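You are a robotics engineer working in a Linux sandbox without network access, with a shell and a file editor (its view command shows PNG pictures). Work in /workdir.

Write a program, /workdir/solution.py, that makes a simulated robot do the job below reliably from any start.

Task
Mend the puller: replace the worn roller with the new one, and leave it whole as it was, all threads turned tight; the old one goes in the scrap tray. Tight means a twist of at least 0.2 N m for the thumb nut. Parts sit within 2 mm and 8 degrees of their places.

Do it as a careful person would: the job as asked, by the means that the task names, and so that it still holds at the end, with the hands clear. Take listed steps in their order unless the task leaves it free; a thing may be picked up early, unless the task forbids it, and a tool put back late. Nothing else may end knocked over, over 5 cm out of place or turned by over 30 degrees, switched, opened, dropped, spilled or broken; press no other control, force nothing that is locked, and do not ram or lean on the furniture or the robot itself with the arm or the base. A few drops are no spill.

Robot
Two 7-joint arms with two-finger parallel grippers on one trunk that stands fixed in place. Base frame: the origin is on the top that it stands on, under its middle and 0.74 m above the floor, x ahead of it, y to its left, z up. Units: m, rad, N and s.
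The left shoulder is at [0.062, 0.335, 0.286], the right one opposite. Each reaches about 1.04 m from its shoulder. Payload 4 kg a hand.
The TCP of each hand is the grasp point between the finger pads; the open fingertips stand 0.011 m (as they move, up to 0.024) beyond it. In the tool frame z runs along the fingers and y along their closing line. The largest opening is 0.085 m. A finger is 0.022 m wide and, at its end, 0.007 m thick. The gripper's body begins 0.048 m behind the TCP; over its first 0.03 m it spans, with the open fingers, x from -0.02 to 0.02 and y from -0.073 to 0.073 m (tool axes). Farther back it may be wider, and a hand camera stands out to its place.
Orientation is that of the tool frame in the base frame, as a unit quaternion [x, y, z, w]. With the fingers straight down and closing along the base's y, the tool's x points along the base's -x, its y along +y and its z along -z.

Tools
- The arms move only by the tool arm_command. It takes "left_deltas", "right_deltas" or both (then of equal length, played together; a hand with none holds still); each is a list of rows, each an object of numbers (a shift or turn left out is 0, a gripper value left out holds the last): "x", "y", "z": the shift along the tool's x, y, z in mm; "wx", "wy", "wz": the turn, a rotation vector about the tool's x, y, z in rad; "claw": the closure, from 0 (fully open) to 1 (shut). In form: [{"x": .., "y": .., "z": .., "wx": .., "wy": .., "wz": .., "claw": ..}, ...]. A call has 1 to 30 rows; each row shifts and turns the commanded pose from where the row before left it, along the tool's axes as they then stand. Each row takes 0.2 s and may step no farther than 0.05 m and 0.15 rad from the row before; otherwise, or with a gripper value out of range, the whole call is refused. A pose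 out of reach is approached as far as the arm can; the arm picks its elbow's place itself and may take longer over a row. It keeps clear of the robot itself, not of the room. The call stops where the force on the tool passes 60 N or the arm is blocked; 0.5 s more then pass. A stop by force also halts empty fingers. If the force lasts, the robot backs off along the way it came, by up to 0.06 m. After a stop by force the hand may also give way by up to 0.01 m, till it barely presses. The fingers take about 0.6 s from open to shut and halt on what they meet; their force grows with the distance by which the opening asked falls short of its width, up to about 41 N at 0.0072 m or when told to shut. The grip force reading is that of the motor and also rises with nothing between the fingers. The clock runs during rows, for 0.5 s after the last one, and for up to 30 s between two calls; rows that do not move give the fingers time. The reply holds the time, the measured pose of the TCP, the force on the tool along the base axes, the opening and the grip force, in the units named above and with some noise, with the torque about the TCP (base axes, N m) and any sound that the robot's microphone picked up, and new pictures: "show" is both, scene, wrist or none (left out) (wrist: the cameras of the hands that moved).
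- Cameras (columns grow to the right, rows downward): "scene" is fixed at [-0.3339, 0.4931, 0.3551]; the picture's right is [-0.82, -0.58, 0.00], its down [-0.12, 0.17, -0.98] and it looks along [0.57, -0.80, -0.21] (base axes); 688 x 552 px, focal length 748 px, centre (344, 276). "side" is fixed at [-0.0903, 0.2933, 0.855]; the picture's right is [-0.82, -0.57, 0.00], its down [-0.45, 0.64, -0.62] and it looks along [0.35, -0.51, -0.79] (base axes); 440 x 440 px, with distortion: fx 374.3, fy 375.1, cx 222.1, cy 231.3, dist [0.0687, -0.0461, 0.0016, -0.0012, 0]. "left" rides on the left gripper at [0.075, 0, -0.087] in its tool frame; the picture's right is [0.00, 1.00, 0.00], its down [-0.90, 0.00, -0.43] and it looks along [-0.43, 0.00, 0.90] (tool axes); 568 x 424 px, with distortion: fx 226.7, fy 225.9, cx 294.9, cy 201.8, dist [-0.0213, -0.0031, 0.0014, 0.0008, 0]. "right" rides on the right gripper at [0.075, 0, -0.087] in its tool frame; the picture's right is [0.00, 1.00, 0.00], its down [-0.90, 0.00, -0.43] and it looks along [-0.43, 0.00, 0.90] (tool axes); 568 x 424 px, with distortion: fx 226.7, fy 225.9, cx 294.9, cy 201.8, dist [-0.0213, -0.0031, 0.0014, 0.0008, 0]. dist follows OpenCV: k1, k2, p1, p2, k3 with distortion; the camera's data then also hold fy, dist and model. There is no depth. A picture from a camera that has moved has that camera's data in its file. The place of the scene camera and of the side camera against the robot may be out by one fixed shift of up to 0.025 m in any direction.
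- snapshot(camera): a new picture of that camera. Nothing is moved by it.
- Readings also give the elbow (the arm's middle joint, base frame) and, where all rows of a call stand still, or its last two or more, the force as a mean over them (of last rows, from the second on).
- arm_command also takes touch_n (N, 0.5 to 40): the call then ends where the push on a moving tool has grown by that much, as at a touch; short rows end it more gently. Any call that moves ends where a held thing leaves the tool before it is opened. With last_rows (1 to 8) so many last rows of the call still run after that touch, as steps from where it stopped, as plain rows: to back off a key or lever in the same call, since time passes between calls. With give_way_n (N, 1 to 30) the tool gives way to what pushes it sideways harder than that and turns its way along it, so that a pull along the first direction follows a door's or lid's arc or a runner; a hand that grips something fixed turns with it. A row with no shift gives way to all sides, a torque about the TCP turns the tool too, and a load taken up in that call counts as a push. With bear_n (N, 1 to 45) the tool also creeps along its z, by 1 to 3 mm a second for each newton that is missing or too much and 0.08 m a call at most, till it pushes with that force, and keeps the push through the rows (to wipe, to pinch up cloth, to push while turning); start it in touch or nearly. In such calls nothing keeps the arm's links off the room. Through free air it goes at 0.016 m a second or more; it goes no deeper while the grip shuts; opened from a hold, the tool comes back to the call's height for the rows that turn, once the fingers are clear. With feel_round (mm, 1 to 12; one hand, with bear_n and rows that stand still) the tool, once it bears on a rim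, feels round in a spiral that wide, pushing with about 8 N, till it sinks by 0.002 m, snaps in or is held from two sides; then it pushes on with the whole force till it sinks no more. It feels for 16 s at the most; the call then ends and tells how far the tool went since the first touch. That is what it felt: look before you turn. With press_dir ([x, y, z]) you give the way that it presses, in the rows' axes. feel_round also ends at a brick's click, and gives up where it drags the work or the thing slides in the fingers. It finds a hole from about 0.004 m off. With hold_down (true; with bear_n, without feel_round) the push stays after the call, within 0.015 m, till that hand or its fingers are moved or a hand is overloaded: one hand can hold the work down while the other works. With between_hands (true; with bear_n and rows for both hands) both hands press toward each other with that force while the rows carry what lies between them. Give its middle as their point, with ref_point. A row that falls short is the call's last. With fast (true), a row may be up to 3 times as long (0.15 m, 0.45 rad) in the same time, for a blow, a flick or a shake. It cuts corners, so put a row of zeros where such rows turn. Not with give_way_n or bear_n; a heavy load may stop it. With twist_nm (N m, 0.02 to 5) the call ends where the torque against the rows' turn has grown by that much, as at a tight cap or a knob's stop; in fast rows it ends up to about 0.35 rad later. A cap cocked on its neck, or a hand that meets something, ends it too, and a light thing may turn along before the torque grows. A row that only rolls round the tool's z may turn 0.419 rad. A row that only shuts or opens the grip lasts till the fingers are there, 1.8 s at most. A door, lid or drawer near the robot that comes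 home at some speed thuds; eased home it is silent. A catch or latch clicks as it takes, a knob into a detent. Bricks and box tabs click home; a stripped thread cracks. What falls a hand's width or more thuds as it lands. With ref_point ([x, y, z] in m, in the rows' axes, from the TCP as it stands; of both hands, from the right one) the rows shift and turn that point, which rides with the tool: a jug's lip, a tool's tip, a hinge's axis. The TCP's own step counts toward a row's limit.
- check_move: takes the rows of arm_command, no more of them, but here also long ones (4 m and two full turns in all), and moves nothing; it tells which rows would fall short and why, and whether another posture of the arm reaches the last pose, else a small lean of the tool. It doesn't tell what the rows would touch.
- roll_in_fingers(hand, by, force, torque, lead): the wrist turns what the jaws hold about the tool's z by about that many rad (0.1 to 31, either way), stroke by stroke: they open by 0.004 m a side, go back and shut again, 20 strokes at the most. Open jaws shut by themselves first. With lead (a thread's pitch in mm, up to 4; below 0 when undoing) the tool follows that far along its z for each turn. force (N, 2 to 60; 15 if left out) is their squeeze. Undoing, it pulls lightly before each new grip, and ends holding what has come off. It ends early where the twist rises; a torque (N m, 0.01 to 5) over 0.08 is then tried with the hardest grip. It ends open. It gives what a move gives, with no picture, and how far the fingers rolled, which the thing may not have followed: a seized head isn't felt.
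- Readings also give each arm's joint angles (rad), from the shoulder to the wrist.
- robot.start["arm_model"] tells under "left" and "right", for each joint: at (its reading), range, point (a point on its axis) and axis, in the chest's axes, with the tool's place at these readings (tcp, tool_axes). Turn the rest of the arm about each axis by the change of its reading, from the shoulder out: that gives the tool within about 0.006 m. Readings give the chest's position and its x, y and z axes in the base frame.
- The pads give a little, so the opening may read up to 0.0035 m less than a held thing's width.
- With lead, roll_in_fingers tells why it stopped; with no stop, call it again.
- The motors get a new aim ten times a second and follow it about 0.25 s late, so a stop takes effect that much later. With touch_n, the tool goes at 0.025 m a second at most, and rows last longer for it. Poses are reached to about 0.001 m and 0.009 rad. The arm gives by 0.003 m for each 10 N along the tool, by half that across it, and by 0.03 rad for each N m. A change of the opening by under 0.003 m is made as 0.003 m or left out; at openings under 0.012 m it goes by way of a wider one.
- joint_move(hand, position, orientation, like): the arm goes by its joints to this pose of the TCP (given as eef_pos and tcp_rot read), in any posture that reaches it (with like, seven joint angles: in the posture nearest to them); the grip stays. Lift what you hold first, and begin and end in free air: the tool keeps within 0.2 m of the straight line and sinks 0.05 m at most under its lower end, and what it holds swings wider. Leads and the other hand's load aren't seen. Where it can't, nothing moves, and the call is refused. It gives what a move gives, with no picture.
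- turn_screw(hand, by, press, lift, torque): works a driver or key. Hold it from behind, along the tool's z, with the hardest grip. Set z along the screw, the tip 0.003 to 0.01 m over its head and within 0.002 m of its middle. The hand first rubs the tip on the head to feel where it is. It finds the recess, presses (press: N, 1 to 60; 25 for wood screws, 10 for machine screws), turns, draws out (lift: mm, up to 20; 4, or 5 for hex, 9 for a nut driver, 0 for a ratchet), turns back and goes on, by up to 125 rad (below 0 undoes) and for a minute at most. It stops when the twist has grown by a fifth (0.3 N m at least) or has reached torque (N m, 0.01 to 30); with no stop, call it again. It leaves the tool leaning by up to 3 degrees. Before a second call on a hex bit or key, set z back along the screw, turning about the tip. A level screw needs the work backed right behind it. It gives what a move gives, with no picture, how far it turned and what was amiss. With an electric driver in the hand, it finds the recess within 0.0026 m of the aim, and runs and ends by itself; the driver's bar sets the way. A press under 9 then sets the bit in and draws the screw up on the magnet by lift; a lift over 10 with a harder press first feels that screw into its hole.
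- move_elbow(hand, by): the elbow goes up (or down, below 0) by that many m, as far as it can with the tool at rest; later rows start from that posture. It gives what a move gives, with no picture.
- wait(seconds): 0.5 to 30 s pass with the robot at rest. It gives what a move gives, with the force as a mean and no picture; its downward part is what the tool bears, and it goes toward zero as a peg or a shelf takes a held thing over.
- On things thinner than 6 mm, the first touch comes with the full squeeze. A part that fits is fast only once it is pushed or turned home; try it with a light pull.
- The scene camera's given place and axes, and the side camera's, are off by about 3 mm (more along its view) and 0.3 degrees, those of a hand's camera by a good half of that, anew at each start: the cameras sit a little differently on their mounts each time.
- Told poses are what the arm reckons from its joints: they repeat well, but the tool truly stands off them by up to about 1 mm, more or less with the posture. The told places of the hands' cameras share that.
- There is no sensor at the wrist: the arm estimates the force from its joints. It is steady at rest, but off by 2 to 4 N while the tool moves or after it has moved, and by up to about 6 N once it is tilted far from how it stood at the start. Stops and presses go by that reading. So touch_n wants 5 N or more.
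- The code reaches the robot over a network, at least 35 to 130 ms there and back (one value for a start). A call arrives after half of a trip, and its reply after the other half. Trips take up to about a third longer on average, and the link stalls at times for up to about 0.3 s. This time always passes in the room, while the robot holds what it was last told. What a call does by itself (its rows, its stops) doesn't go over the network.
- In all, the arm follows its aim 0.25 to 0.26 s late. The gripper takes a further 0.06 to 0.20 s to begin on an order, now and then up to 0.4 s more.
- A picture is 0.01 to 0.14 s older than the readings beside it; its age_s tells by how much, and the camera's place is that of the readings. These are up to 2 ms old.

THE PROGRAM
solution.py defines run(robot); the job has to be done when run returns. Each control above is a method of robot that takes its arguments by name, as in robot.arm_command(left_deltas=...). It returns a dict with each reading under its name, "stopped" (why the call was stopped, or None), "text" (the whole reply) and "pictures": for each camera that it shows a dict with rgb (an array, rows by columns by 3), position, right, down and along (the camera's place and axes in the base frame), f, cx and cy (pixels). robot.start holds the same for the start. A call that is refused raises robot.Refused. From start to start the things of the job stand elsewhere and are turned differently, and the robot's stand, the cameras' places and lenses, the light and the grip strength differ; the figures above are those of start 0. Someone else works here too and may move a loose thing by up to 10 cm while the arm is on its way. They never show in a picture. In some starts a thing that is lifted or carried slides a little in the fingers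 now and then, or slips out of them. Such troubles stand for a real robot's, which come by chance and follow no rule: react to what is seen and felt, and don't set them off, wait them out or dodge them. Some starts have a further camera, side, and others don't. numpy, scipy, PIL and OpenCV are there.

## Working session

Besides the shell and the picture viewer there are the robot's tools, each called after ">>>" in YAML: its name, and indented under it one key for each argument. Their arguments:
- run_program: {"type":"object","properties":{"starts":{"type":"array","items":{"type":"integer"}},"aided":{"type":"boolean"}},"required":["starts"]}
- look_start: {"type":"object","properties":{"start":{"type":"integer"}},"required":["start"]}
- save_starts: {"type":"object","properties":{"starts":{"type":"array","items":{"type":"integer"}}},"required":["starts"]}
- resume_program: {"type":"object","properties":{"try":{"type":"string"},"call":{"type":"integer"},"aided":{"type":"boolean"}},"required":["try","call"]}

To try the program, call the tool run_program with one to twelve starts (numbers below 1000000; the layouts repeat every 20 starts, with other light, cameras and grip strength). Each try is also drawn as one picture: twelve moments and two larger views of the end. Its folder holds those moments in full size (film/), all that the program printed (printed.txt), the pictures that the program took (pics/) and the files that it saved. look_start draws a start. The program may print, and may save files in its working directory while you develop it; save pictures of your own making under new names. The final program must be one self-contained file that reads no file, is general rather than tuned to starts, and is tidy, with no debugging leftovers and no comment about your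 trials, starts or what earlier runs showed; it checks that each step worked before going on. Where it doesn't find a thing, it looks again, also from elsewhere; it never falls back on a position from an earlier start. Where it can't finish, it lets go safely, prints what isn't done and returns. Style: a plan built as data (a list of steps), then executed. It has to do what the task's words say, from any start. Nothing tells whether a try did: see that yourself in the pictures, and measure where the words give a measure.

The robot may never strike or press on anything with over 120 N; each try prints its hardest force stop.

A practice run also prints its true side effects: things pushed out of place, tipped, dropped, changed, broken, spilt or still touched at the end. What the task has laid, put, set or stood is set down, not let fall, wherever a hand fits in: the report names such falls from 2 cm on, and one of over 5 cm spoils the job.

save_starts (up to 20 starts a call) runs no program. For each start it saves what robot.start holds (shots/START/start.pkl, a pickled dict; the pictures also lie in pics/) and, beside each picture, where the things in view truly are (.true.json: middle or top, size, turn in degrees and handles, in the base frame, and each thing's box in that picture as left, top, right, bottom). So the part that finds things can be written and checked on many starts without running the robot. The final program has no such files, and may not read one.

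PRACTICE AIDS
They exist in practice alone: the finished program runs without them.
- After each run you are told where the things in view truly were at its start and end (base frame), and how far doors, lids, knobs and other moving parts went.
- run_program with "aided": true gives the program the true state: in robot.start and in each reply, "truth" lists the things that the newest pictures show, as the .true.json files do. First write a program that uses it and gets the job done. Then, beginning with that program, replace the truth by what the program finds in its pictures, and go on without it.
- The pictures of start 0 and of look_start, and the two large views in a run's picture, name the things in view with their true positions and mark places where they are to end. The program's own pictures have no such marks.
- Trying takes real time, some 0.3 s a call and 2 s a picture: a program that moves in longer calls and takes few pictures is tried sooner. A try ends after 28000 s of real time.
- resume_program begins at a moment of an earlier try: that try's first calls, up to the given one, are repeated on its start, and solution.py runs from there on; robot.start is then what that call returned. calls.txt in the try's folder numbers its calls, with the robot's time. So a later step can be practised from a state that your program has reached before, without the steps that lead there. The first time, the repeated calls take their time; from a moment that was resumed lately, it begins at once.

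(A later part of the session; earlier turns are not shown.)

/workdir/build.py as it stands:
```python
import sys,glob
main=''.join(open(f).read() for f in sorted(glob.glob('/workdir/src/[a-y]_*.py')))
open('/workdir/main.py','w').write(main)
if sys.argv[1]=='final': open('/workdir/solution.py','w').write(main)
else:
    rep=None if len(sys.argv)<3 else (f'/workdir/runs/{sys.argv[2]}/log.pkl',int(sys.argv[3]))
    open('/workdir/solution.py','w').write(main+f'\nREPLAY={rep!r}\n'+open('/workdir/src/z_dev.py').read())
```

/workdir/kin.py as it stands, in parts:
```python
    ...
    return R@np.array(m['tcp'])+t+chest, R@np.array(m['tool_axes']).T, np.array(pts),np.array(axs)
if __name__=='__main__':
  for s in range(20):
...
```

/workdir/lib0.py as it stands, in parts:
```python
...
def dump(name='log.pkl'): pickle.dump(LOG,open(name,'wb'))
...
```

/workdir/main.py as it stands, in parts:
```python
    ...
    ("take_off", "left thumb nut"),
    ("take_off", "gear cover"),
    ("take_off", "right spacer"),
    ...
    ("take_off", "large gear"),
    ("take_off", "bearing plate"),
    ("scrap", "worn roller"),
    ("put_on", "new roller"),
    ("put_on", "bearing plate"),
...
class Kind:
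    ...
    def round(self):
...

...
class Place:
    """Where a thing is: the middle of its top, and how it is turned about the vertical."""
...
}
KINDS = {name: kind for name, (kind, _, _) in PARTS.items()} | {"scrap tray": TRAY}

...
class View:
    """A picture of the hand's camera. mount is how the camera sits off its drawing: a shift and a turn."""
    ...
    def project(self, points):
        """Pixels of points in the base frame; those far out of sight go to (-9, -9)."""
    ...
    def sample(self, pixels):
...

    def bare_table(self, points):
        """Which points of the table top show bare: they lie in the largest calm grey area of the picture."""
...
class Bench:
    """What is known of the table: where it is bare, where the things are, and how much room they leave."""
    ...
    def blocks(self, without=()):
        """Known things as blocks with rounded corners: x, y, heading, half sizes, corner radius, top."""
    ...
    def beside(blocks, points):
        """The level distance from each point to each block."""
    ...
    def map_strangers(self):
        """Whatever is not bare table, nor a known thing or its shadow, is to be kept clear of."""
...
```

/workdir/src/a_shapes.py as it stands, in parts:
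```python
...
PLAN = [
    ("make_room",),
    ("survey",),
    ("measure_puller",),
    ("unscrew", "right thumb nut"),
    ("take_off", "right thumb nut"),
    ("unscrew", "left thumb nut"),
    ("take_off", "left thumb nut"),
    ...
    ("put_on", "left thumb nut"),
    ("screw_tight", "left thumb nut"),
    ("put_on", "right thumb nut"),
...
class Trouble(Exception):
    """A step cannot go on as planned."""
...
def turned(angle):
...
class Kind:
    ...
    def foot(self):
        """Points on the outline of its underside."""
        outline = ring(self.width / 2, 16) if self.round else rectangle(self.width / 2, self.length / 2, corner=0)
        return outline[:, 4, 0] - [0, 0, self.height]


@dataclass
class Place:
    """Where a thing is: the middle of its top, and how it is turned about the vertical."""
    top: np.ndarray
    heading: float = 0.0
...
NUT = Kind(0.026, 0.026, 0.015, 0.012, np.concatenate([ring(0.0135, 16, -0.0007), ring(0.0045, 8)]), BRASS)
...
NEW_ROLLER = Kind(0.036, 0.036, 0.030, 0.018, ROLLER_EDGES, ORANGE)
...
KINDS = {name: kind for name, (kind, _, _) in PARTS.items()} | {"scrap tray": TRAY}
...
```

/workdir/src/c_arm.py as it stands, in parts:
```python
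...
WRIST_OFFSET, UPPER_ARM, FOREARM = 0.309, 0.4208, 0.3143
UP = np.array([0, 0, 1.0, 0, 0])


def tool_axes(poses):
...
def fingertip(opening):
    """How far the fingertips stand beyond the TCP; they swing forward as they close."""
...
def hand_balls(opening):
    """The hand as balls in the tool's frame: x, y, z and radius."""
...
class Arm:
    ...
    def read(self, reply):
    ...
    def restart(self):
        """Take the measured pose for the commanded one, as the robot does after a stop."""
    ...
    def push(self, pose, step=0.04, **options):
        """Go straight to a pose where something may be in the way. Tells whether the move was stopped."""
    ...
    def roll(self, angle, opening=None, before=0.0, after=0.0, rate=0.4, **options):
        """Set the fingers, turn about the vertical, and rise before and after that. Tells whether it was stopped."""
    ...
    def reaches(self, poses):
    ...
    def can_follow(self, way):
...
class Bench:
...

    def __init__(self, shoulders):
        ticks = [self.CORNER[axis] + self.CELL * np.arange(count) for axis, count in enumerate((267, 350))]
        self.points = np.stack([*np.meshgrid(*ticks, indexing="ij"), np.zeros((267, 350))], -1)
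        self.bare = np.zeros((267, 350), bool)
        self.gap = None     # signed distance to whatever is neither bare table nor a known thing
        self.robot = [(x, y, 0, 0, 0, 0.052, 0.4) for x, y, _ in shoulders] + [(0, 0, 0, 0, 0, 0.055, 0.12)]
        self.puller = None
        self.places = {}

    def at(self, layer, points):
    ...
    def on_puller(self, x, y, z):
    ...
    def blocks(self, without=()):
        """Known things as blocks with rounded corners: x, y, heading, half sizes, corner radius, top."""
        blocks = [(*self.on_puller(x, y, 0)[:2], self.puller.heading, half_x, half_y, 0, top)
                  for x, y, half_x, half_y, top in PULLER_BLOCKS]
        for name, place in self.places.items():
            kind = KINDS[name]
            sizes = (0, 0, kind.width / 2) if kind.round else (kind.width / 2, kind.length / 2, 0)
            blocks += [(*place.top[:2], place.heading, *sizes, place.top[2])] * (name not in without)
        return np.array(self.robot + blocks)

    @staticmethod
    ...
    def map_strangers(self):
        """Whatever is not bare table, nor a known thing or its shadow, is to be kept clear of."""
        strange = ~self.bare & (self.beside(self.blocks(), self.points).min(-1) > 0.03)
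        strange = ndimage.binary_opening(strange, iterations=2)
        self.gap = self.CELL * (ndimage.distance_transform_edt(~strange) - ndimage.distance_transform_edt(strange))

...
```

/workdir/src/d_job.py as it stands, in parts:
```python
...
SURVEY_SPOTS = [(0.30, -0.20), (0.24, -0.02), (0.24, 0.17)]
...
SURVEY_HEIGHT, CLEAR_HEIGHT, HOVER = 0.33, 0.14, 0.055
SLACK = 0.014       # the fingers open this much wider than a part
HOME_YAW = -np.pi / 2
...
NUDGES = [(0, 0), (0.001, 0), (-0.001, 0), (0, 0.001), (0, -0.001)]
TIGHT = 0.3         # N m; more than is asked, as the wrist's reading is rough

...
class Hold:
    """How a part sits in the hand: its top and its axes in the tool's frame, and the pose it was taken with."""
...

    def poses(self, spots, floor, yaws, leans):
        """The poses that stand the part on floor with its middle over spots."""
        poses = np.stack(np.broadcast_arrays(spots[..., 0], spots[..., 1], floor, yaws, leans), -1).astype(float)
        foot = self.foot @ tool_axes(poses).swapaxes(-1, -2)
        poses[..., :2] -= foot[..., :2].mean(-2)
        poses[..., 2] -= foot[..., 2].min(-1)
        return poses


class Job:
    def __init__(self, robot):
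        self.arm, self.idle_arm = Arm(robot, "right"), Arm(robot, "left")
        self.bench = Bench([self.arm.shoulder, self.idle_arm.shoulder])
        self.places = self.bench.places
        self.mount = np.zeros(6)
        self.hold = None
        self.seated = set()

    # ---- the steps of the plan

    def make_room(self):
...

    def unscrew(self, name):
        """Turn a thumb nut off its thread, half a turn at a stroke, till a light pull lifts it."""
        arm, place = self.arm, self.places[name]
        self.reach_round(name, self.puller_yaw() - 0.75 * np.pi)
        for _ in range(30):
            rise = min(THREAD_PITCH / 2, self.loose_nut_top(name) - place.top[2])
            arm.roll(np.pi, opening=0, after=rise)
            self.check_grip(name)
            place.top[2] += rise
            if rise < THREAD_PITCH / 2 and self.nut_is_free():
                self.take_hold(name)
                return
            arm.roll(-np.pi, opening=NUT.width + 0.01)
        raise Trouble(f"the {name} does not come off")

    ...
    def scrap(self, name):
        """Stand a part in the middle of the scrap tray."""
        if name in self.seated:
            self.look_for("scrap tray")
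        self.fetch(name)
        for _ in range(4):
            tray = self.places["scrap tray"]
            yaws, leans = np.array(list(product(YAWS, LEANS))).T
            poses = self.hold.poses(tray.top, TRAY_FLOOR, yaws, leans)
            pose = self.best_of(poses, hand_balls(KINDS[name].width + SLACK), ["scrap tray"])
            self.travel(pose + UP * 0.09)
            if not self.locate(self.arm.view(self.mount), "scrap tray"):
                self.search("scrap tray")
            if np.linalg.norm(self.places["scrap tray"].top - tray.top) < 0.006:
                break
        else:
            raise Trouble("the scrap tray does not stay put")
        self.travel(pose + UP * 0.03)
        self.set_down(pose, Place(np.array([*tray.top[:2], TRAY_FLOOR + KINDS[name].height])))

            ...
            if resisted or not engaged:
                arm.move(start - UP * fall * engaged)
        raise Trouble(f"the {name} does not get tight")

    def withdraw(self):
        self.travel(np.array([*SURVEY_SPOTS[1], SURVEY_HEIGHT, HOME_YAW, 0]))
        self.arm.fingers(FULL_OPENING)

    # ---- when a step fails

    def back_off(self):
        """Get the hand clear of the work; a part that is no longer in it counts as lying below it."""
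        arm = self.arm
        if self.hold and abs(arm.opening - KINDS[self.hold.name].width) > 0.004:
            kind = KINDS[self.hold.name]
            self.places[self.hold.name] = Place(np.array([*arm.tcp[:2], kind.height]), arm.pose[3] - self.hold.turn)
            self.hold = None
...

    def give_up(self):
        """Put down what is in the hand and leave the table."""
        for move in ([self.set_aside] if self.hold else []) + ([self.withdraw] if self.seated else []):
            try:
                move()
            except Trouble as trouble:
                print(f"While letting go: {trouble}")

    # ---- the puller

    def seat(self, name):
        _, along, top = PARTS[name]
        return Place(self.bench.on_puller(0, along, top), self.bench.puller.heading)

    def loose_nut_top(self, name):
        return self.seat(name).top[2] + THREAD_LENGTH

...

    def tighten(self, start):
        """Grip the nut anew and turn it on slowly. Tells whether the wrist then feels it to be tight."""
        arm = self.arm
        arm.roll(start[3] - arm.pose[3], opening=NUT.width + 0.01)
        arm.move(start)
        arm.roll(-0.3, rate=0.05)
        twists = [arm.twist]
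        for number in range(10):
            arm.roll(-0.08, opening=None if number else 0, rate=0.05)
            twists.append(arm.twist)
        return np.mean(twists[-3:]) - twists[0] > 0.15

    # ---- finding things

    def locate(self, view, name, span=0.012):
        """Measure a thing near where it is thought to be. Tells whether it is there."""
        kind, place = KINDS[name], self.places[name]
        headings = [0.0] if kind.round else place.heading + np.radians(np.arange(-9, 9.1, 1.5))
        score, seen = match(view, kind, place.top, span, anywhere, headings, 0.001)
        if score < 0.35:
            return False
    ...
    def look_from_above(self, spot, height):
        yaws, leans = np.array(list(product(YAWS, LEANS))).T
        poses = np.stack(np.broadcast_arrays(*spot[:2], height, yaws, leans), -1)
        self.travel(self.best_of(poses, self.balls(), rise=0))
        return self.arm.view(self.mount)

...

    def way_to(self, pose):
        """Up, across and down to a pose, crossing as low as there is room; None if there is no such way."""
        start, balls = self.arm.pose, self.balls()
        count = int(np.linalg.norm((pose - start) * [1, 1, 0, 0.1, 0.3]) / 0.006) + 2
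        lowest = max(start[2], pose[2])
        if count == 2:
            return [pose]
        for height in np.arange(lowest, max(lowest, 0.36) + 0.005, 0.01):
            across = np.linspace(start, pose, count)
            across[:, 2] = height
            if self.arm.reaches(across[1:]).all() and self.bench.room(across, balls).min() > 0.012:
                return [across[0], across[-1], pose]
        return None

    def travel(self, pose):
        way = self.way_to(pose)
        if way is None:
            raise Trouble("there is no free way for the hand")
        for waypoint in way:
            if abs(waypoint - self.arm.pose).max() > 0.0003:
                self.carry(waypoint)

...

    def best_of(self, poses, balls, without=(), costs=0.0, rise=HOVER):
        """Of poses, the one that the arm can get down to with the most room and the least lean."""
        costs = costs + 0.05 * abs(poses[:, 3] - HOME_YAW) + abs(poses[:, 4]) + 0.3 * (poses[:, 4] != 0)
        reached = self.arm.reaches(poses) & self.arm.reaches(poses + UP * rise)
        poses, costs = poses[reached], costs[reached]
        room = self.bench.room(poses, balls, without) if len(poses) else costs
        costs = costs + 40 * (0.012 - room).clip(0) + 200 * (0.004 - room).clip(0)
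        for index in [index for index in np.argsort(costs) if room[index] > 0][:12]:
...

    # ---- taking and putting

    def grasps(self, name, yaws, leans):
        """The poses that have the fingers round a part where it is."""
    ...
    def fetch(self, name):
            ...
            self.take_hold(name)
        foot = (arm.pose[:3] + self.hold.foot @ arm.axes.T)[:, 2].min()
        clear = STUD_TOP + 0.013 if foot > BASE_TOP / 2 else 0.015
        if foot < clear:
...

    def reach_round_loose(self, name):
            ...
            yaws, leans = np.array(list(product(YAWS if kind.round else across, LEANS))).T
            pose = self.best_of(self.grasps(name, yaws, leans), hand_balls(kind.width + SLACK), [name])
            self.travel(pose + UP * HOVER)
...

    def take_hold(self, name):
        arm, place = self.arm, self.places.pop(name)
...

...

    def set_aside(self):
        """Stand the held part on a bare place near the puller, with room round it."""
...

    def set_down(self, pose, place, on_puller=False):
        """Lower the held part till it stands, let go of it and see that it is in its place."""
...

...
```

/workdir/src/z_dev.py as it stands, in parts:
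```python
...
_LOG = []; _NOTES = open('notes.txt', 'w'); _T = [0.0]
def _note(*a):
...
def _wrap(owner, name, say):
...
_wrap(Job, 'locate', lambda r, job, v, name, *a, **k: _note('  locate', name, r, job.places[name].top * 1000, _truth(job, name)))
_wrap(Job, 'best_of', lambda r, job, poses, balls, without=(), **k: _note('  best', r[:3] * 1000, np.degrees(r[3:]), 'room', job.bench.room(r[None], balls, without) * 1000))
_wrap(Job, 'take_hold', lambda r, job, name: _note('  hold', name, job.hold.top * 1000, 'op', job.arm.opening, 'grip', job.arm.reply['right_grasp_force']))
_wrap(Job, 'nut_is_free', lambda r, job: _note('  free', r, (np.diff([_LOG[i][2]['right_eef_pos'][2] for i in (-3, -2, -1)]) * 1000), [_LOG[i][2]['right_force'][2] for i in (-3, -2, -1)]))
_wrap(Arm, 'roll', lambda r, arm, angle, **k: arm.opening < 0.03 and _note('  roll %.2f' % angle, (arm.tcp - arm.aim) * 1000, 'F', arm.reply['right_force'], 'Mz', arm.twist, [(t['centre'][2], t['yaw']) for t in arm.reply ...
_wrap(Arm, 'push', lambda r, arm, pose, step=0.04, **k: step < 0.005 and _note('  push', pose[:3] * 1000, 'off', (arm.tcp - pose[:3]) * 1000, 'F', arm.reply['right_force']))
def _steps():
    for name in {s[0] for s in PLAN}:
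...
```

```bash
cd /workdir && cat > mk_benches.py <<'E'
import pickle,glob,json,numpy as np,main as M
out={}
for d in sorted(glob.glob('runs/009_start*')+glob.glob('runs/010_start*')):
    s=int(d.split('start')[1]); log=pickle.load(open(d+'/log.pkl','rb'))
    b=M.Bench([[0.062,-0.335,0],[0.062,0.335,0]])
    for p in log[:3]: b.bare|=M.View(p,np.array(p['p']),np.zeros(6)).bare_table(b.points)
    tr={}
    for p in log:
        for t in p['truth'] or []: tr.setdefault(t['name'],t)
    out[s%20]=dict(bare=b.bare,truth=tr)
    print(s,[np.round(p['p'],2).tolist() for p in log[:3]],list(tr)[:0])
pickle.dump(out,open('benches.pkl','wb'))
print(out[0]['truth']['scrap tray'], out[0]['truth']['elastic puller leaflet'])
E
python3 mk_benches.py
cat > drawb.py <<'E'
import numpy as np,cv2,main as M
def draw(b,title=''):
    im=np.zeros(b.bare.shape+(3,),np.uint8); im[b.gap>0]=(90,90,90); im[b.bare]=(200,200,200)
    d=b.beside(b.blocks(),b.points); n=len(b.robot)+len(M.PULLER_BLOCKS)
    im[d[...,:len(b.robot)].min(-1)<0]=(0,0,0); im[d[...,len(b.robot):n].min(-1)<0]=(200,100,0)
    for i,name in enumerate(b.places):
        im[d[...,n+i]<0]={'scrap tray':(0,0,220),'new roller':(0,140,255),'gear cover':(0,160,0),'bearing plate':(255,255,120)}.get(name,(200,0,200))
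    im=np.ascontiguousarray(im[::-1,::-1][30:,10:-30]); cv2.putText(im,title,(4,14),0,0.5,(0,255,255)); return im
def sheet(ims,out,cols=4):
    while len(ims)%cols: ims.append(np.zeros_like(ims[0]))
    cv2.imwrite(out,np.vstack([np.hstack(ims[i:i+cols]) for i in range(0,len(ims),cols)]))
E
cat > t_b.py <<'E'
import pickle,numpy as np,main as M,drawb
B=pickle.load(open('benches.pkl','rb')); ims=[]
for k,v in sorted(B.items()):
    b=M.Bench([[0.062,-0.335,0],[0.062,0.335,0]]); b.bare=v['bare']; t=v['truth']
    b.puller=M.Place(np.array([*t['gear cover']['centre'][:2],0]),0)
    b.places['new roller']=M.Place(np.array([*t['roller']['centre'][:2],0.03]))
    b.places['scrap tray']=M.Place(np.array([*t['scrap tray']['centre'][:2],0.028]),np.radians(t['scrap tray']['yaw']+90))
    b.map_strangers(); ims.append(drawb.draw(b,str(k)))
drawb.sheet(ims,'v/benches.png')
E
python3 t_b.py
```

```text
20 [[0.3, -0.2, 0.33], [0.24, -0.02, 0.33], [0.24, 0.17, 0.33]] []
21 [[0.3, -0.2, 0.33], [0.24, -0.02, 0.33], [0.24, 0.17, 0.33]] []
22 [[0.3, -0.2, 0.33], [0.24, -0.02, 0.33], [0.24, 0.17, 0.33]] []
23 [[0.3, -0.2, 0.33], [0.24, -0.02, 0.33], [0.24, 0.17, 0.33]] []
24 [[0.3, -0.2, 0.33], [0.24, -0.02, 0.33], [0.24, 0.17, 0.33]] []
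25 [[0.3, -0.2, 0.33], [0.24, -0.02, 0.33], [0.24, 0.17, 0.33]] []
26 [[0.3, -0.2, 0.33], [0.24, -0.02, 0.33], [0.24, 0.17, 0.33]] []
27 [[0.3, -0.2, 0.33], [0.24, -0.02, 0.33], [0.24, 0.17, 0.33]] []
28 [[0.3, -0.2, 0.33], [0.24, -0.02, 0.33], [0.24, 0.17, 0.33]] []
29 [[0.3, -0.2, 0.33], [0.24, -0.02, 0.33], [0.24, 0.17, 0.33]] []
30 [[0.3, -0.2, 0.33], [0.24, -0.02, 0.33], [0.24, 0.17, 0.33]] []
31 [[0.3, -0.2, 0.33], [0.24, -0.02, 0.33], [0.24, 0.17, 0.33]] []
32 [[0.3, -0.2, 0.33], [0.24, -0.02, 0.33], [0.24, 0.17, 0.33]] []
34 [[0.3, -0.2, 0.33], [0.24, -0.02, 0.33], [0.24, 0.17, 0.33]] []
35 [[0.3, -0.2, 0.33], [0.24, -0.02, 0.33], [0.24, 0.17, 0.33]] []
36 [[0.3, -0.2, 0.33], [0.24, -0.02, 0.33], [0.24, 0.17, 0.33]] []
{'name': 'scrap tray', 'centre': [0.27, -0.29, 0.014], 'size': [0.11, 0.09, 0.028], 'yaw': -90.0, 'tilt': 0, 'foot_top_z': [0.0, 0.028]} {'name': 'elastic puller leaflet', 'centre': [0.429, -0.115, 0.133], 'size': [0.42, 0.193, 0.265], 'yaw': -90.0, 'tilt': 0, 'foot_top_z': [0.0, 0.265]}
```

View /workdir/v/benches.png

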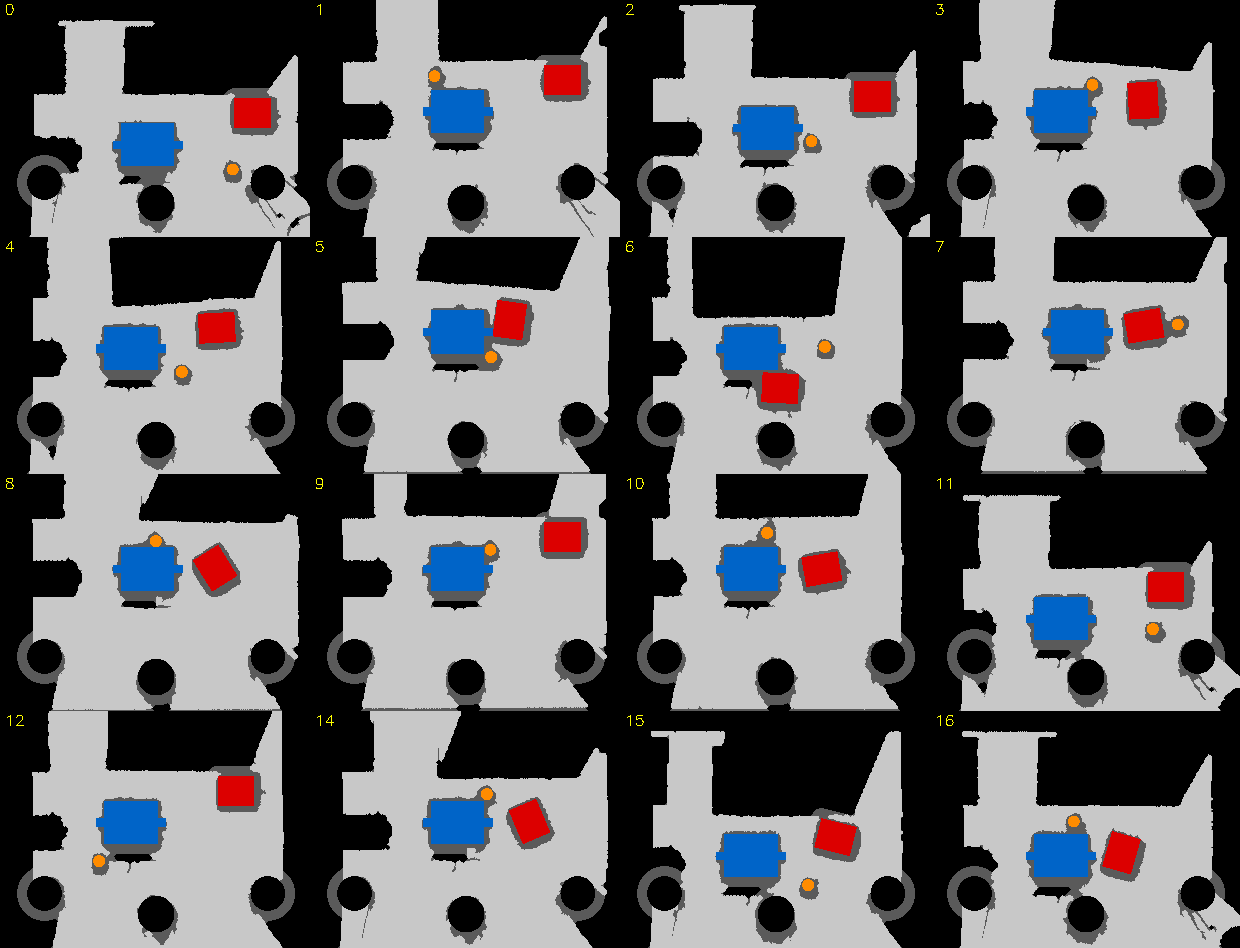

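```bash
cd /workdir && python3 - <<'E'
import re
def sub(f,a,b):
    s=open(f).read(); assert s.count(a)==1,(f,a,s.count(a)); open(f,'w').write(s.replace(a,b))
c='src/c_arm.py'; d='src/d_job.py'
sub(c,'''    def __init__(self, shoulders):
''','''    def __init__(self, working_shoulder, idle_shoulder):
''')
sub(c,'''        self.robot = [(x, y, 0, 0, 0, 0.052, 0.4) for x, y, _ in shoulders] + [(0, 0, 0, 0, 0, 0.055, 0.12)]
''','''        self.robot = [(*working_shoulder[:2], 0, 0, 0, 0.052, 0.4), (*idle_shoulder[:2], 0, 0, 0, 0.066, 0.6), *MAST]
''')
sub(c,'''UP = np.array([0, 0, 1.0, 0, 0])
''','''UP = np.array([0, 0, 1.0, 0, 0])
MAST = [(0, 0, 0, 0, 0, 0.055, 0.1), (-0.035, 0, 0, 0.09, 0.03, 0, 0.135), (-0.12, 0, 0, 0.1, 0, 0.025, 0.7)]
''')
sub(c,'''        for name, place in self.places.items():
            kind = KINDS[name]
            sizes = (0, 0, kind.width / 2) if kind.round else (kind.width / 2, kind.length / 2, 0)
            blocks += [(*place.top[:2], place.heading, *sizes, place.top[2])] * (name not in without)
        return np.array(self.robot + blocks)
''','''        blocks += [KINDS[name].block(place) for name, place in self.places.items() if name not in without]
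        return np.array(self.robot + blocks)
''')
sub('src/a_shapes.py','''        return outline[:, 4, 0] - [0, 0, self.height]
''','''        return outline[:, 4, 0] - [0, 0, self.height]

    def block(self, place, margin=0.0):
        """It as a block with rounded corners: x, y, heading, half sizes, corner radius, top."""
        sizes = (0, 0, self.width / 2 + margin) if self.round else (self.width / 2, self.length / 2, margin)
        return (*place.top[:2], place.heading, *sizes, place.top[2])
''')
sub(c,'''        """Known things as blocks with rounded corners: x, y, heading, half sizes, corner radius, top."""
''','''        """The robot, the puller and the known things as blocks."""
''')
sub(c,"strange = ndimage.binary_opening(strange, iterations=2)","strange = ndimage.binary_opening(strange, iterations=4)")
sub(d,"Bench([self.arm.shoulder, self.idle_arm.shoulder])","Bench(self.arm.shoulder, self.idle_arm.shoulder)")
s=open(d).read()
i=s.index('    def way_to(self'); j=s.index('    def travel(self')
s=s[:i]+'''    def way_to(self, pose):
        """A free way to a pose: level and as low as may be, straight or else by way of the puller; or None."""
        start, balls = self.arm.pose, self.balls()
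        if np.linalg.norm((pose - start) * [1, 1, 0, 0.1, 0.3]) < 0.006:
            return [pose]
        hub = self.bench.on_puller(0.035, 0, 0)
        heights = np.arange(min(start[2], pose[2]), 0.36, 0.01)
        heights = sorted([start[2], pose[2], *heights], key=lambda z: abs(z - start[2]) + abs(z - pose[2]) - z / 99)
        for height, corners in product(heights, ([start, pose], [start, [*hub, *start[3:]], [*hub, *pose[3:]], pose])):
            corners = np.array(corners)
            corners[:, 2] = height
            poses = np.concatenate([np.linspace(a, b, int(np.linalg.norm((b - a) * [1, 1, 0, 0.1, 0.3]) / 0.008) + 2)
                                    for a, b in zip(corners, corners[1:])])
            if self.arm.reaches(poses[1:]).all():
                room = self.bench.room(poses, balls)
                if room.min() > np.clip(min(room[0], room[-1]) - 0.001, 0.004 + 0.008 * (height < 0.12), 0.012):
                    return [*corners, pose]
        return None

'''+s[j:]
i=s.index('    def best_of(self'); j=s.index('    # ---- taking and putting')
s=s[:i]+'''    def ranked(self, poses, balls, without=(), costs=0.0, rise=HOVER):
        """Those poses that are in reach and leave room for the hand, the ones with most room and least lean first."""
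        costs = costs + 0.05 * abs(poses[:, 3] - HOME_YAW) + abs(poses[:, 4]) + 0.3 * (poses[:, 4] != 0)
        reached = self.arm.reaches(poses) & self.arm.reaches(poses + UP * rise)
        poses, costs = poses[reached], costs[reached]
        room = self.bench.room(poses, balls, without) if len(poses) else costs
        order = np.argsort(costs + 40 * (0.010 - room).clip(0) + 200 * (0.004 - room).clip(0))
        return poses[order[room[order] > 0]]

    def first_open(self, poses, rise=HOVER):
        """The first of poses that the arm can get over and go down to."""
        for _ in range(15):
            if not len(poses):
                break
            way = self.way_to(poses[0] + UP * rise)
            if way is not None and self.arm.can_follow(way + [poses[0]]):
                return poses[0]
            poses = poses[np.linalg.norm((poses - poses[0]) * [1, 1, 0, 0.06, 0.2], axis=1) > 0.025]
        raise Trouble("there is no room for the hand")

'''+s[j:]
s=s.replace('''pose = self.best_of(poses, hand_balls(KINDS[name].width + SLACK), ["scrap tray"])''','''pose = self.first_open(self.ranked(poses, hand_balls(KINDS[name].width + SLACK), ["scrap tray"]))''')
s=s.replace('''self.travel(self.best_of(poses, self.balls(), rise=0))''','''self.travel(self.first_open(self.ranked(poses, self.balls(), rise=0), rise=0))''')
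s=s.replace('''pose = self.best_of(self.grasps(name, yaws, leans), hand_balls(kind.width + SLACK), [name])''','''pose = self.first_open(self.ranked(self.grasps(name, yaws, leans), hand_balls(kind.width + SLACK), [name]))''')
i=s.index('    def set_aside(self'); j=s.index('    def set_down(self')
s=s[:i]+'''    def parking_poses(self, hold):
        """The poses that stand a held part on a bare place with room round it, the best ones first."""
        kind, bench = KINDS[hold.name], self.bench
        spots = bench.points[::3, ::3][bench.bare[::3, ::3] & (bench.gap[::3, ::3] > 0.04)]
        spots = spots[(np.linalg.norm(spots[:, :2] - self.arm.shoulder[:2], axis=1) < 0.67) & (spots[:, 0] > 0)]
        taken = [*bench.blocks(), *(block for name, block in self.reserved.items() if name != hold.name)]
        if "new roller" in self.places:
            taken.append(NEW_ROLLER.block(self.places["new roller"], 0.012))
        clearance = np.minimum(bench.beside(np.array(taken), bench.points).min(-1), bench.gap + 0.008)
        choices = []
        for yaw in HOME_YAW + np.radians([0, -45, -90, 45] if kind.round else np.arange(-150, 91, 15)):
            outline = spots[:, None] + kind.foot @ turned(yaw - hold.turn).T
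            margin = bench.at(clearance, outline).min(-1)
            free = (margin > 0.018) & (bench.at(bench.bare, outline).mean(-1) > 0.7)
            far = np.linalg.norm(spots[free] - bench.on_puller(0.035, 0, 0), axis=1)
            choices.append(np.column_stack([hold.poses(spots[free], 0, yaw, hold.lean), far]))
        choices = np.concatenate(choices)
        choices = choices[self.arm.reaches(choices[:, :5] * [1, 1, 1, 1, 0])]
        return self.ranked(choices[:, :5], hand_balls(kind.width + SLACK), costs=choices[:, 5])

    def set_aside(self):
        """Stand the held part on the table."""
        hold = self.hold
        pose = self.first_open(self.parking_poses(hold), rise=0.035)
        self.travel(pose + UP * 0.035)
        self.set_down(pose, hold.place(pose))
        self.reserved.pop(hold.name, None)

'''+s[j:]
s=s.replace('''    def poses(self, spots, floor, yaws, leans):''','''    def place(self, pose):
        return Place(pose[:3] + tool_axes(pose) @ self.top, pose[3] - self.turn)

    def poses(self, spots, floor, yaws, leans):''')
s=s.replace('''        self.seated = set()

''','''        self.seated = set()
        self.reserved = {}

''')
s=s.replace('''    def unscrew(self, name):''','''    def reserve_room(self, name):
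        """Keep a place on the table free for a large part, before the small ones take up the room."""
        top = np.array([0, 0, fingertip(KINDS[name].width) - KINDS[name].depth])
        hold = Hold(name, top, tool_axes([0, 0, 0, HOME_YAW, 0]).T, HOME_YAW, 0.0)
        self.reserved[name] = KINDS[name].block(hold.place(self.first_open(self.parking_poses(hold))), 0.004)

    def unscrew(self, name):''')
open(d,'w').write(s)
sub('src/a_shapes.py','''    ("measure_puller",),
''','''    ("measure_puller",),
    ("reserve_room", "gear cover"),
    ("reserve_room", "bearing plate"),
''')
sub('src/z_dev.py',"""_wrap(Job, 'best_of', lambda r, job, poses, balls, without=(), **k: _note('  best', r[:3] * 1000, np.degrees(r[3:]), 'room', job.bench.room(r[None], balls, without) * 1000))""",
"""_wrap(Job, 'first_open', lambda r, job, poses, **k: _note('  best', r[:3] * 1000, np.degrees(r[3:]), 'of', len(poses)))""")
E
python3 build.py dev
cat > mock.py <<'E'
"""Planning-only mock: poses are integrated, perception is replaced by the truth."""
import pickle,sys,time,numpy as np,main as M,drawb
from scipy.spatial.transform import Rotation as Rot
ST=pickle.load(open('shots/0/start.pkl','rb'))
class Robot:
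    class Refused(Exception): pass
    def __init__(s):
        s.start=ST; s.p=np.array([0.24,0.0,0.15]); s.R=M.tool_axes([0,0,0,M.HOME_YAW,0]); s.op=0.085; s.job=None; s.trace=[]
    def rep(s,**k):
        return dict(right_eef_pos=s.p.tolist(),right_tcp_rot=Rot.from_matrix(s.R).as_quat(),right_opening=s.op,right_moment=[0,0,0],right_force=[0,0,0],stopped=None,text='ok',**k)
    def arm_command(s,right_deltas,**k):
        assert len(right_deltas)<=30
        for r in right_deltas:
            s.p=s.p+s.R@np.array([r.get(a,0) for a in 'xyz'])/1000; s.R=s.R@Rot.from_rotvec([r.get(a,0) for a in ('wx','wy','wz')]).as_matrix()
            if 'claw' in r: s.op=0.0853*(1-r['claw']) if r['claw']<1 else M.KINDS[s.name].width
            s.trace.append(s.p.copy())
        return s.rep()
    def check_move(s,right_deltas):
        p,R=s.p.copy(),s.R.copy()
        for r in right_deltas:
            p=p+R@np.array([r.get(a,0) for a in 'xyz'])/1000; R=R@Rot.from_rotvec([r.get(a,0) for a in ('wx','wy','wz')]).as_matrix()
            if np.hypot(*(p[:2]-[0.062,0.335]))<0.125 or np.hypot(*((p+R@[0.075,0,0])[:2]-[0.062,0.335]))<0.095: return dict(text='short')
        return dict(text='ok')
def job_for(v):
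    r=Robot(); job=M.Job(r); job.arm.read(r.rep()); job.arm.restart(); b=job.bench; b.bare=v['bare'].copy(); t=v['truth']
    b.puller=M.Place(np.array([*t['gear cover']['centre'][:2],0]),0)
    b.places['new roller']=M.Place(np.array([*t['roller']['centre'][:2],0.03]))
    b.places['scrap tray']=M.Place(np.array([*t['scrap tray']['centre'][:2],0.028]),np.radians(t['scrap tray']['yaw']+90))
    job.seated=set(M.PARTS)-{'new roller'}; b.places.update({n:job.seat(n) for n in job.seated}); b.map_strangers()
    r.p=b.on_puller(0,0,0.125); job.arm.read(r.rep()); job.arm.restart()
    job.arm.view=lambda m:None; job.locate=lambda *a,**k:True; job.check_hold=lambda **k:None
    return r,job
def play(k,v):
    r,job=job_for(v); im=None; t0=time.time(); info=[]
    fo=job.first_open
    def f(poses,**kw):
        p=fo(poses,**kw); info.append((r.name,len(poses),np.degrees(p[3:]).round().tolist())); return p
    job.first_open=f
    for action,*things in M.PLAN[3:]:
        if action in('unscrew','screw_tight','check_puller'): continue
        r.name=things[0] if things else None
        if action=='scrap': im=drawb.draw(job.bench,str(k)); n=len(info)
        try: getattr(job,action)(*things)
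        except M.Trouble as e:
            print(k,'FAIL',action,things,e); return im if im is not None else drawb.draw(job.bench,str(k)+' FAIL')
    print(k,'ok %.0fs'%(time.time()-t0),'choices',[i[1] for i in info[:10]],'roller',[i[2] for i in info if 'roller' in (i[0] or '')],'zmax %.2f'%max(p[2] for p in r.trace[:-12]))
    return im
if __name__=='__main__':
    B=pickle.load(open('benches.pkl','rb')); ks=[int(a) for a in sys.argv[1:]] or sorted(B)
    drawb.sheet([play(k,B[k]) for k in ks],'v/parked.png')
E
python3 mock.py
```

```text
0 ok 3s choices [2202, 1608, 509, 415, 874, 497, 484, 408, 310, 1114] roller [[-90.0, 0.0], [-45.0, 10.0], [-90.0, -30.0], [-45.0, -30.0], [-15.0, 0.0]] zmax 0.16
1 ok 4s choices [3983, 2460, 1737, 1638, 3089, 1736, 1707, 1511, 1259, 1630] roller [[-90.0, 0.0], [-60.0, 0.0], [-45.0, 0.0]] zmax 0.16
2 ok 3s choices [3661, 1801, 1041, 952, 1915, 1025, 969, 887, 751, 1633] roller [[-90.0, 0.0], [-60.0, 0.0], [-90.0, 0.0]] zmax 0.18
3 ok 4s choices [3589, 2373, 1458, 1416, 1776, 1436, 1367, 1189, 935, 580] roller [[-90.0, 0.0], [-90.0, 0.0], [-45.0, 0.0]] zmax 0.17
4 ok 3s choices [2470, 1548, 1126, 1015, 1754, 1061, 1052, 980, 798, 646] roller [[-90.0, 0.0], [-90.0, 0.0], [-90.0, 0.0]] zmax 0.18
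5 ok 5s choices [6048, 3879, 2044, 1958, 4714, 2004, 1985, 1824, 1551, 3131] roller [[-90.0, 0.0], [-90.0, 0.0], [-105.0, 0.0]] zmax 0.18
6 ok 3s choices [3376, 2455, 1246, 1158, 1793, 1213, 1169, 1086, 1027, 2104] roller [[-90.0, 0.0], [-75.0, 0.0], [-90.0, 0.0]] zmax 0.19
7 ok 4s choices [5709, 4904, 1871, 1802, 2736, 1939, 1919, 1729, 1545, 3792] roller [[-90.0, 0.0], [-90.0, 0.0], [-90.0, 0.0]] zmax 0.18
8 ok 4s choices [8147, 4620, 2283, 2189, 5260, 2445, 2411, 2262, 1945, 3101] roller [[-90.0, 0.0], [-90.0, 0.0], [0.0, 0.0]] zmax 0.16
9 ok 5s choices [6473, 4301, 2401, 2317, 4307, 2425, 2361, 2233, 1845, 2891] roller [[-90.0, 0.0], [-90.0, 0.0], [-75.0, 0.0]] zmax 0.19
10 ok 4s choices [5444, 3958, 2005, 1957, 3100, 2104, 2051, 1867, 1607, 3265] roller [[-90.0, 0.0], [-90.0, 0.0], [0.0, 0.0]] zmax 0.17
11 ok 3s choices [2770, 971, 700, 670, 1938, 622, 590, 570, 414, 404] roller [[-90.0, 0.0], [-105.0, -5.0], [-90.0, -20.0], [-45.0, -20.0], [-15.0, 0.0]] zmax 0.19
12 ok 3s choices [3342, 2765, 1409, 1321, 1642, 1406, 1367, 1145, 874, 917] roller [[-90.0, 0.0], [-120.0, 0.0], [-90.0, 0.0]] zmax 0.19
14 ok 4s choices [4402, 2916, 1603, 1550, 3683, 1535, 1515, 1426, 1304, 1683] roller [[-90.0, 0.0], [-90.0, 0.0], [-15.0, 0.0]] zmax 0.19
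15 ok 3s choices [302, 37, 207, 160, 273, 104, 100, 80, 19, 28] roller [[-90.0, 0.0], [-90.0, -5.0], [-105.0, -5.0], [-135.0, -5.0], [-135.0, 0.0]] zmax 0.19
16 ok 3s choices [1375, 173, 293, 279, 926, 283, 264, 243, 123, 72] roller [[-90.0, 0.0], [-90.0, 0.0], [-15.0, 0.0]] zmax 0.19
```

View /workdir/v/parked.png

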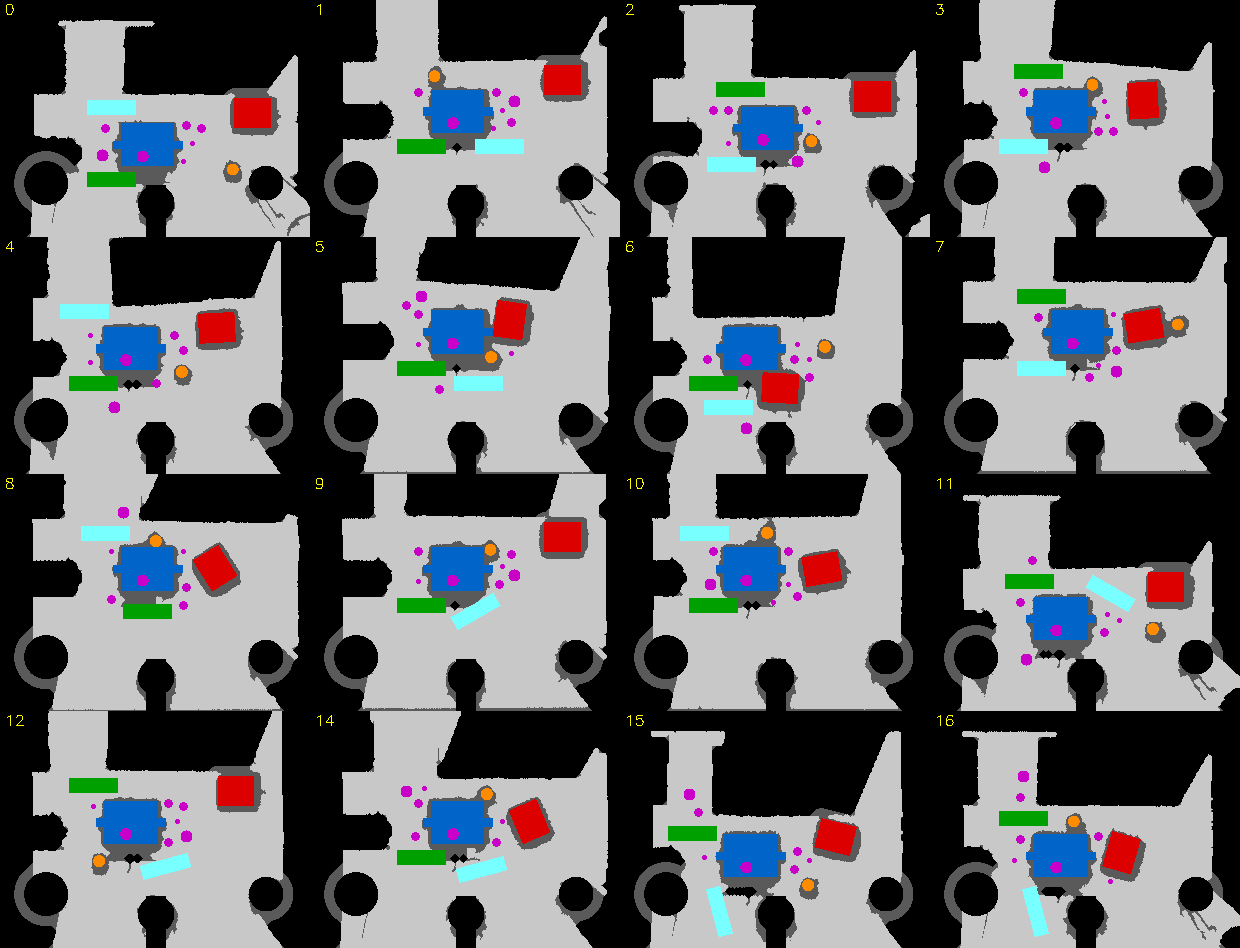

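```bash
cd /workdir && cat > t_s.py <<'E'
import pickle,numpy as np,cv2,main as M
ims=[]
for d in ('010_start35','010_start29'):
    log=pickle.load(open(f'runs/{d}/log.pkl','rb'))
    for p in log[1:3]:
        v=M.View(p,np.array(p['p']),np.zeros(6))
        xs=np.arange(0.42,-0.1,-0.001); ys=np.arange(0.4,-0.2,-0.001)
        P=np.stack([*np.meshgrid(xs,ys,indexing='ij'),np.zeros((len(xs),len(ys)))],-1)
        im=v.sample(v.project(P))[:,:,::-1].astype(np.uint8).copy(); b=v.bare_table(P)
        e=cv2.morphologyEx(b.astype(np.uint8),cv2.MORPH_GRADIENT,np.ones((2,2)))>0; im[e]=(255,0,255); ims.append(im)
cv2.imwrite('v/s.png',np.vstack([np.hstack(ims[:2]),np.hstack(ims[2:])]))
E
python3 t_s.py
```

```text
(no output)
```

View /workdir/v/s.png

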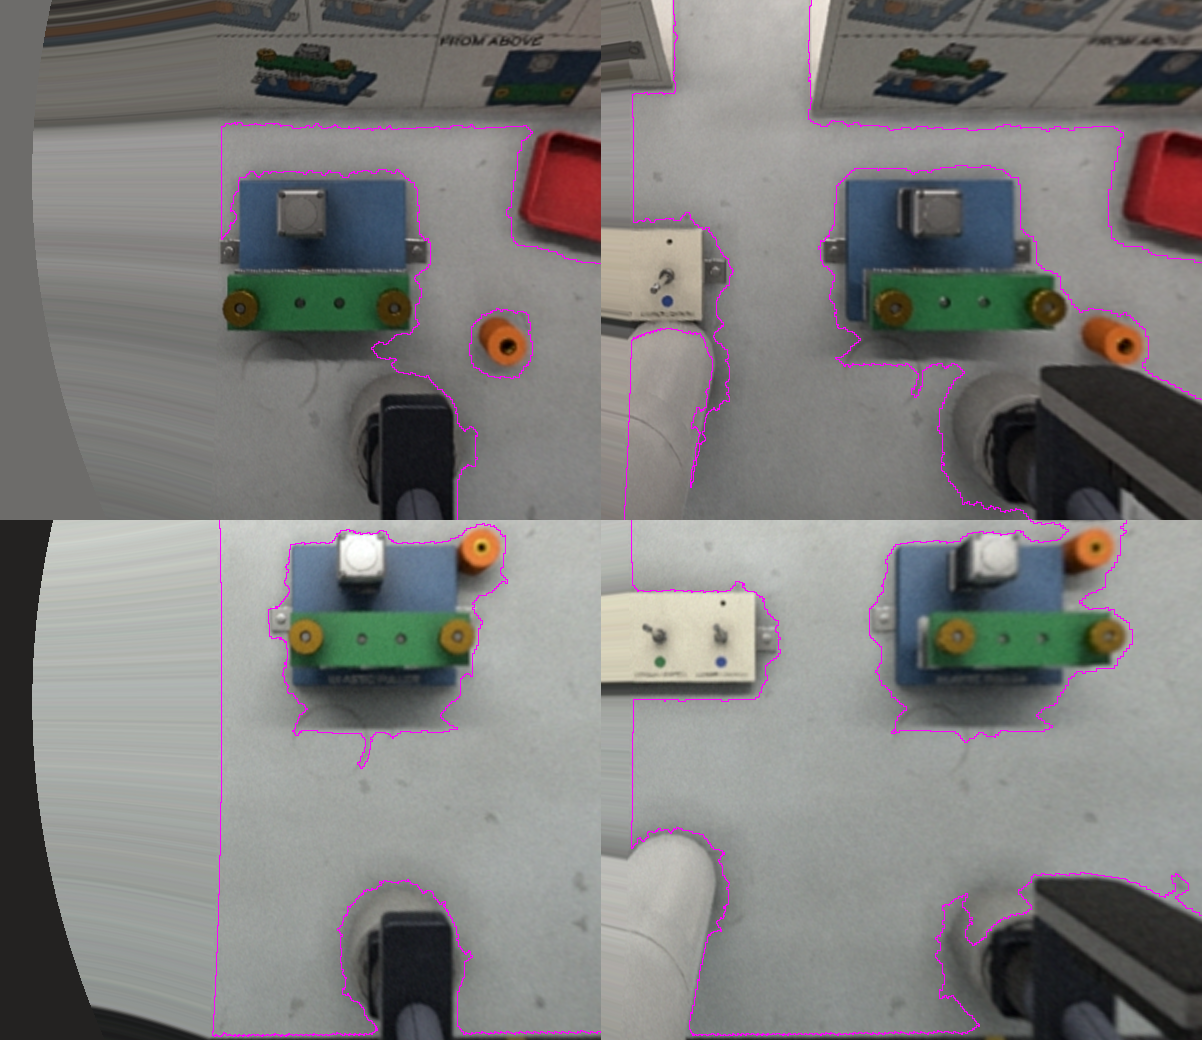

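```bash
cd /workdir && cat > ed.py <<'E'
def sub(f,a,b):
    f='/workdir/src/'+f; s=open(f).read(); assert s.count(a)==1,(f,a,s.count(a)); open(f,'w').write(s.replace(a,b))
def between(f,a,b,new):
    f='/workdir/src/'+f; s=open(f).read(); assert s.count(a)==1,(f,a,s.count(a)); i=s.index(a); j=s.index(b,i+1); open(f,'w').write(s[:i]+new+s[j:])
A,B,C,D,Z='a_shapes.py','b_vision.py','c_arm.py','d_job.py','z_dev.py'
E
python3 - <<'E'
from ed import *
sub(C,"iterations=4)","iterations=6)")
between(D,'    def tighten(self','    # ---- finding things','''    def tighten(self, start):
        """Grip the nut anew and turn on slowly till the fingers slip. Tells whether the twist showed it tight."""
        arm = self.arm
        arm.roll(start[3] - arm.pose[3], opening=NUT.width + 0.01)
        arm.move(start)
        twists = []
        for number in range(13):
            arm.roll(-0.08, opening=0 if number == 4 else None, rate=0.05)
            twists.append(arm.twist)
        free, gripped = np.mean(twists[1:4]), np.array(twists[4:-1])
        return (gripped[1:] + gripped[:-1]).max() / 2 - free > TIGHT

''')
sub(D,"TIGHT = 0.3         # N m; more than is asked, as the wrist's reading is rough","TIGHT = 0.25        # N m; more than is asked, as the wrist's reading is rough")
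between(D,'    def withdraw(self','    # ---- when a step fails','''    def withdraw(self):
        self.travel(np.array([*SURVEY_SPOTS[1], SURVEY_HEIGHT, HOME_YAW, 0]))

''')
between(D,'    def give_up(self','    # ---- the puller','''    def give_up(self):
        """Put down what is in the hand, on the table or else right where it is, and leave the table."""
        for move in (self.set_aside, self.lower_and_open, self.withdraw):
            try:
                if self.hold or (move == self.withdraw and self.bench.gap is not None):
                    move()
            except Trouble as trouble:
                print(f"While letting go: {trouble}")

    def lower_and_open(self):
        self.arm.push(self.arm.pose - UP * self.foot_height(), 0.004, touch_n=8)
        self.hold = None
        self.back_off()

''')
sub(D,'''        foot = (arm.pose[:3] + self.hold.foot @ arm.axes.T)[:, 2].min()
''','''        foot = self.foot_height()
''')
sub(D,'''    def take_hold(self, name):''','''    def foot_height(self):
        return (self.arm.pose[:3] + self.hold.foot @ self.arm.axes.T)[:, 2].min()

    def take_hold(self, name):''')
sub(Z,"def _steps():","""_wrap(Job, 'tighten', lambda r, job, start: _note('  tighten', r, [l[2]['right_moment'][2] for l in _LOG[-13:]]))
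def _steps():""")
sub(Z,"lambda r, arm, angle, **k: arm.opening < 0.03 and","lambda r, arm, angle, **k: arm.opening < 0.03 and abs(angle) > 1 and")
E
python3 build.py dev && python3 mock.py 0 11 15 16 && python3 -c "import solution"; rm -f notes.txt
```

```text
0 ok 4s choices [2329, 1733, 521, 427, 875, 510, 497, 417, 318, 1190] roller [[-90.0, 0.0], [-45.0, 10.0], [-90.0, -30.0], [-45.0, -30.0], [-15.0, 0.0]] zmax 0.16
11 ok 3s choices [3155, 1268, 975, 891, 2157, 915, 827, 710, 590, 984] roller [[-90.0, 0.0], [-105.0, -5.0], [-90.0, -20.0], [-90.0, -20.0], [-75.0, 0.0]] zmax 0.16
15 ok 3s choices [695, 353, 223, 176, 351, 131, 127, 83, 27, 9] roller [[-90.0, 0.0], [-90.0, -5.0], [-105.0, -5.0], [-135.0, -5.0], [-105.0, 0.0]] zmax 0.16
16 ok 2s choices [1718, 439, 319, 306, 949, 300, 281, 252, 131, 339] roller [[-90.0, 0.0], [-90.0, 0.0], [-15.0, 0.0]] zmax 0.19
```

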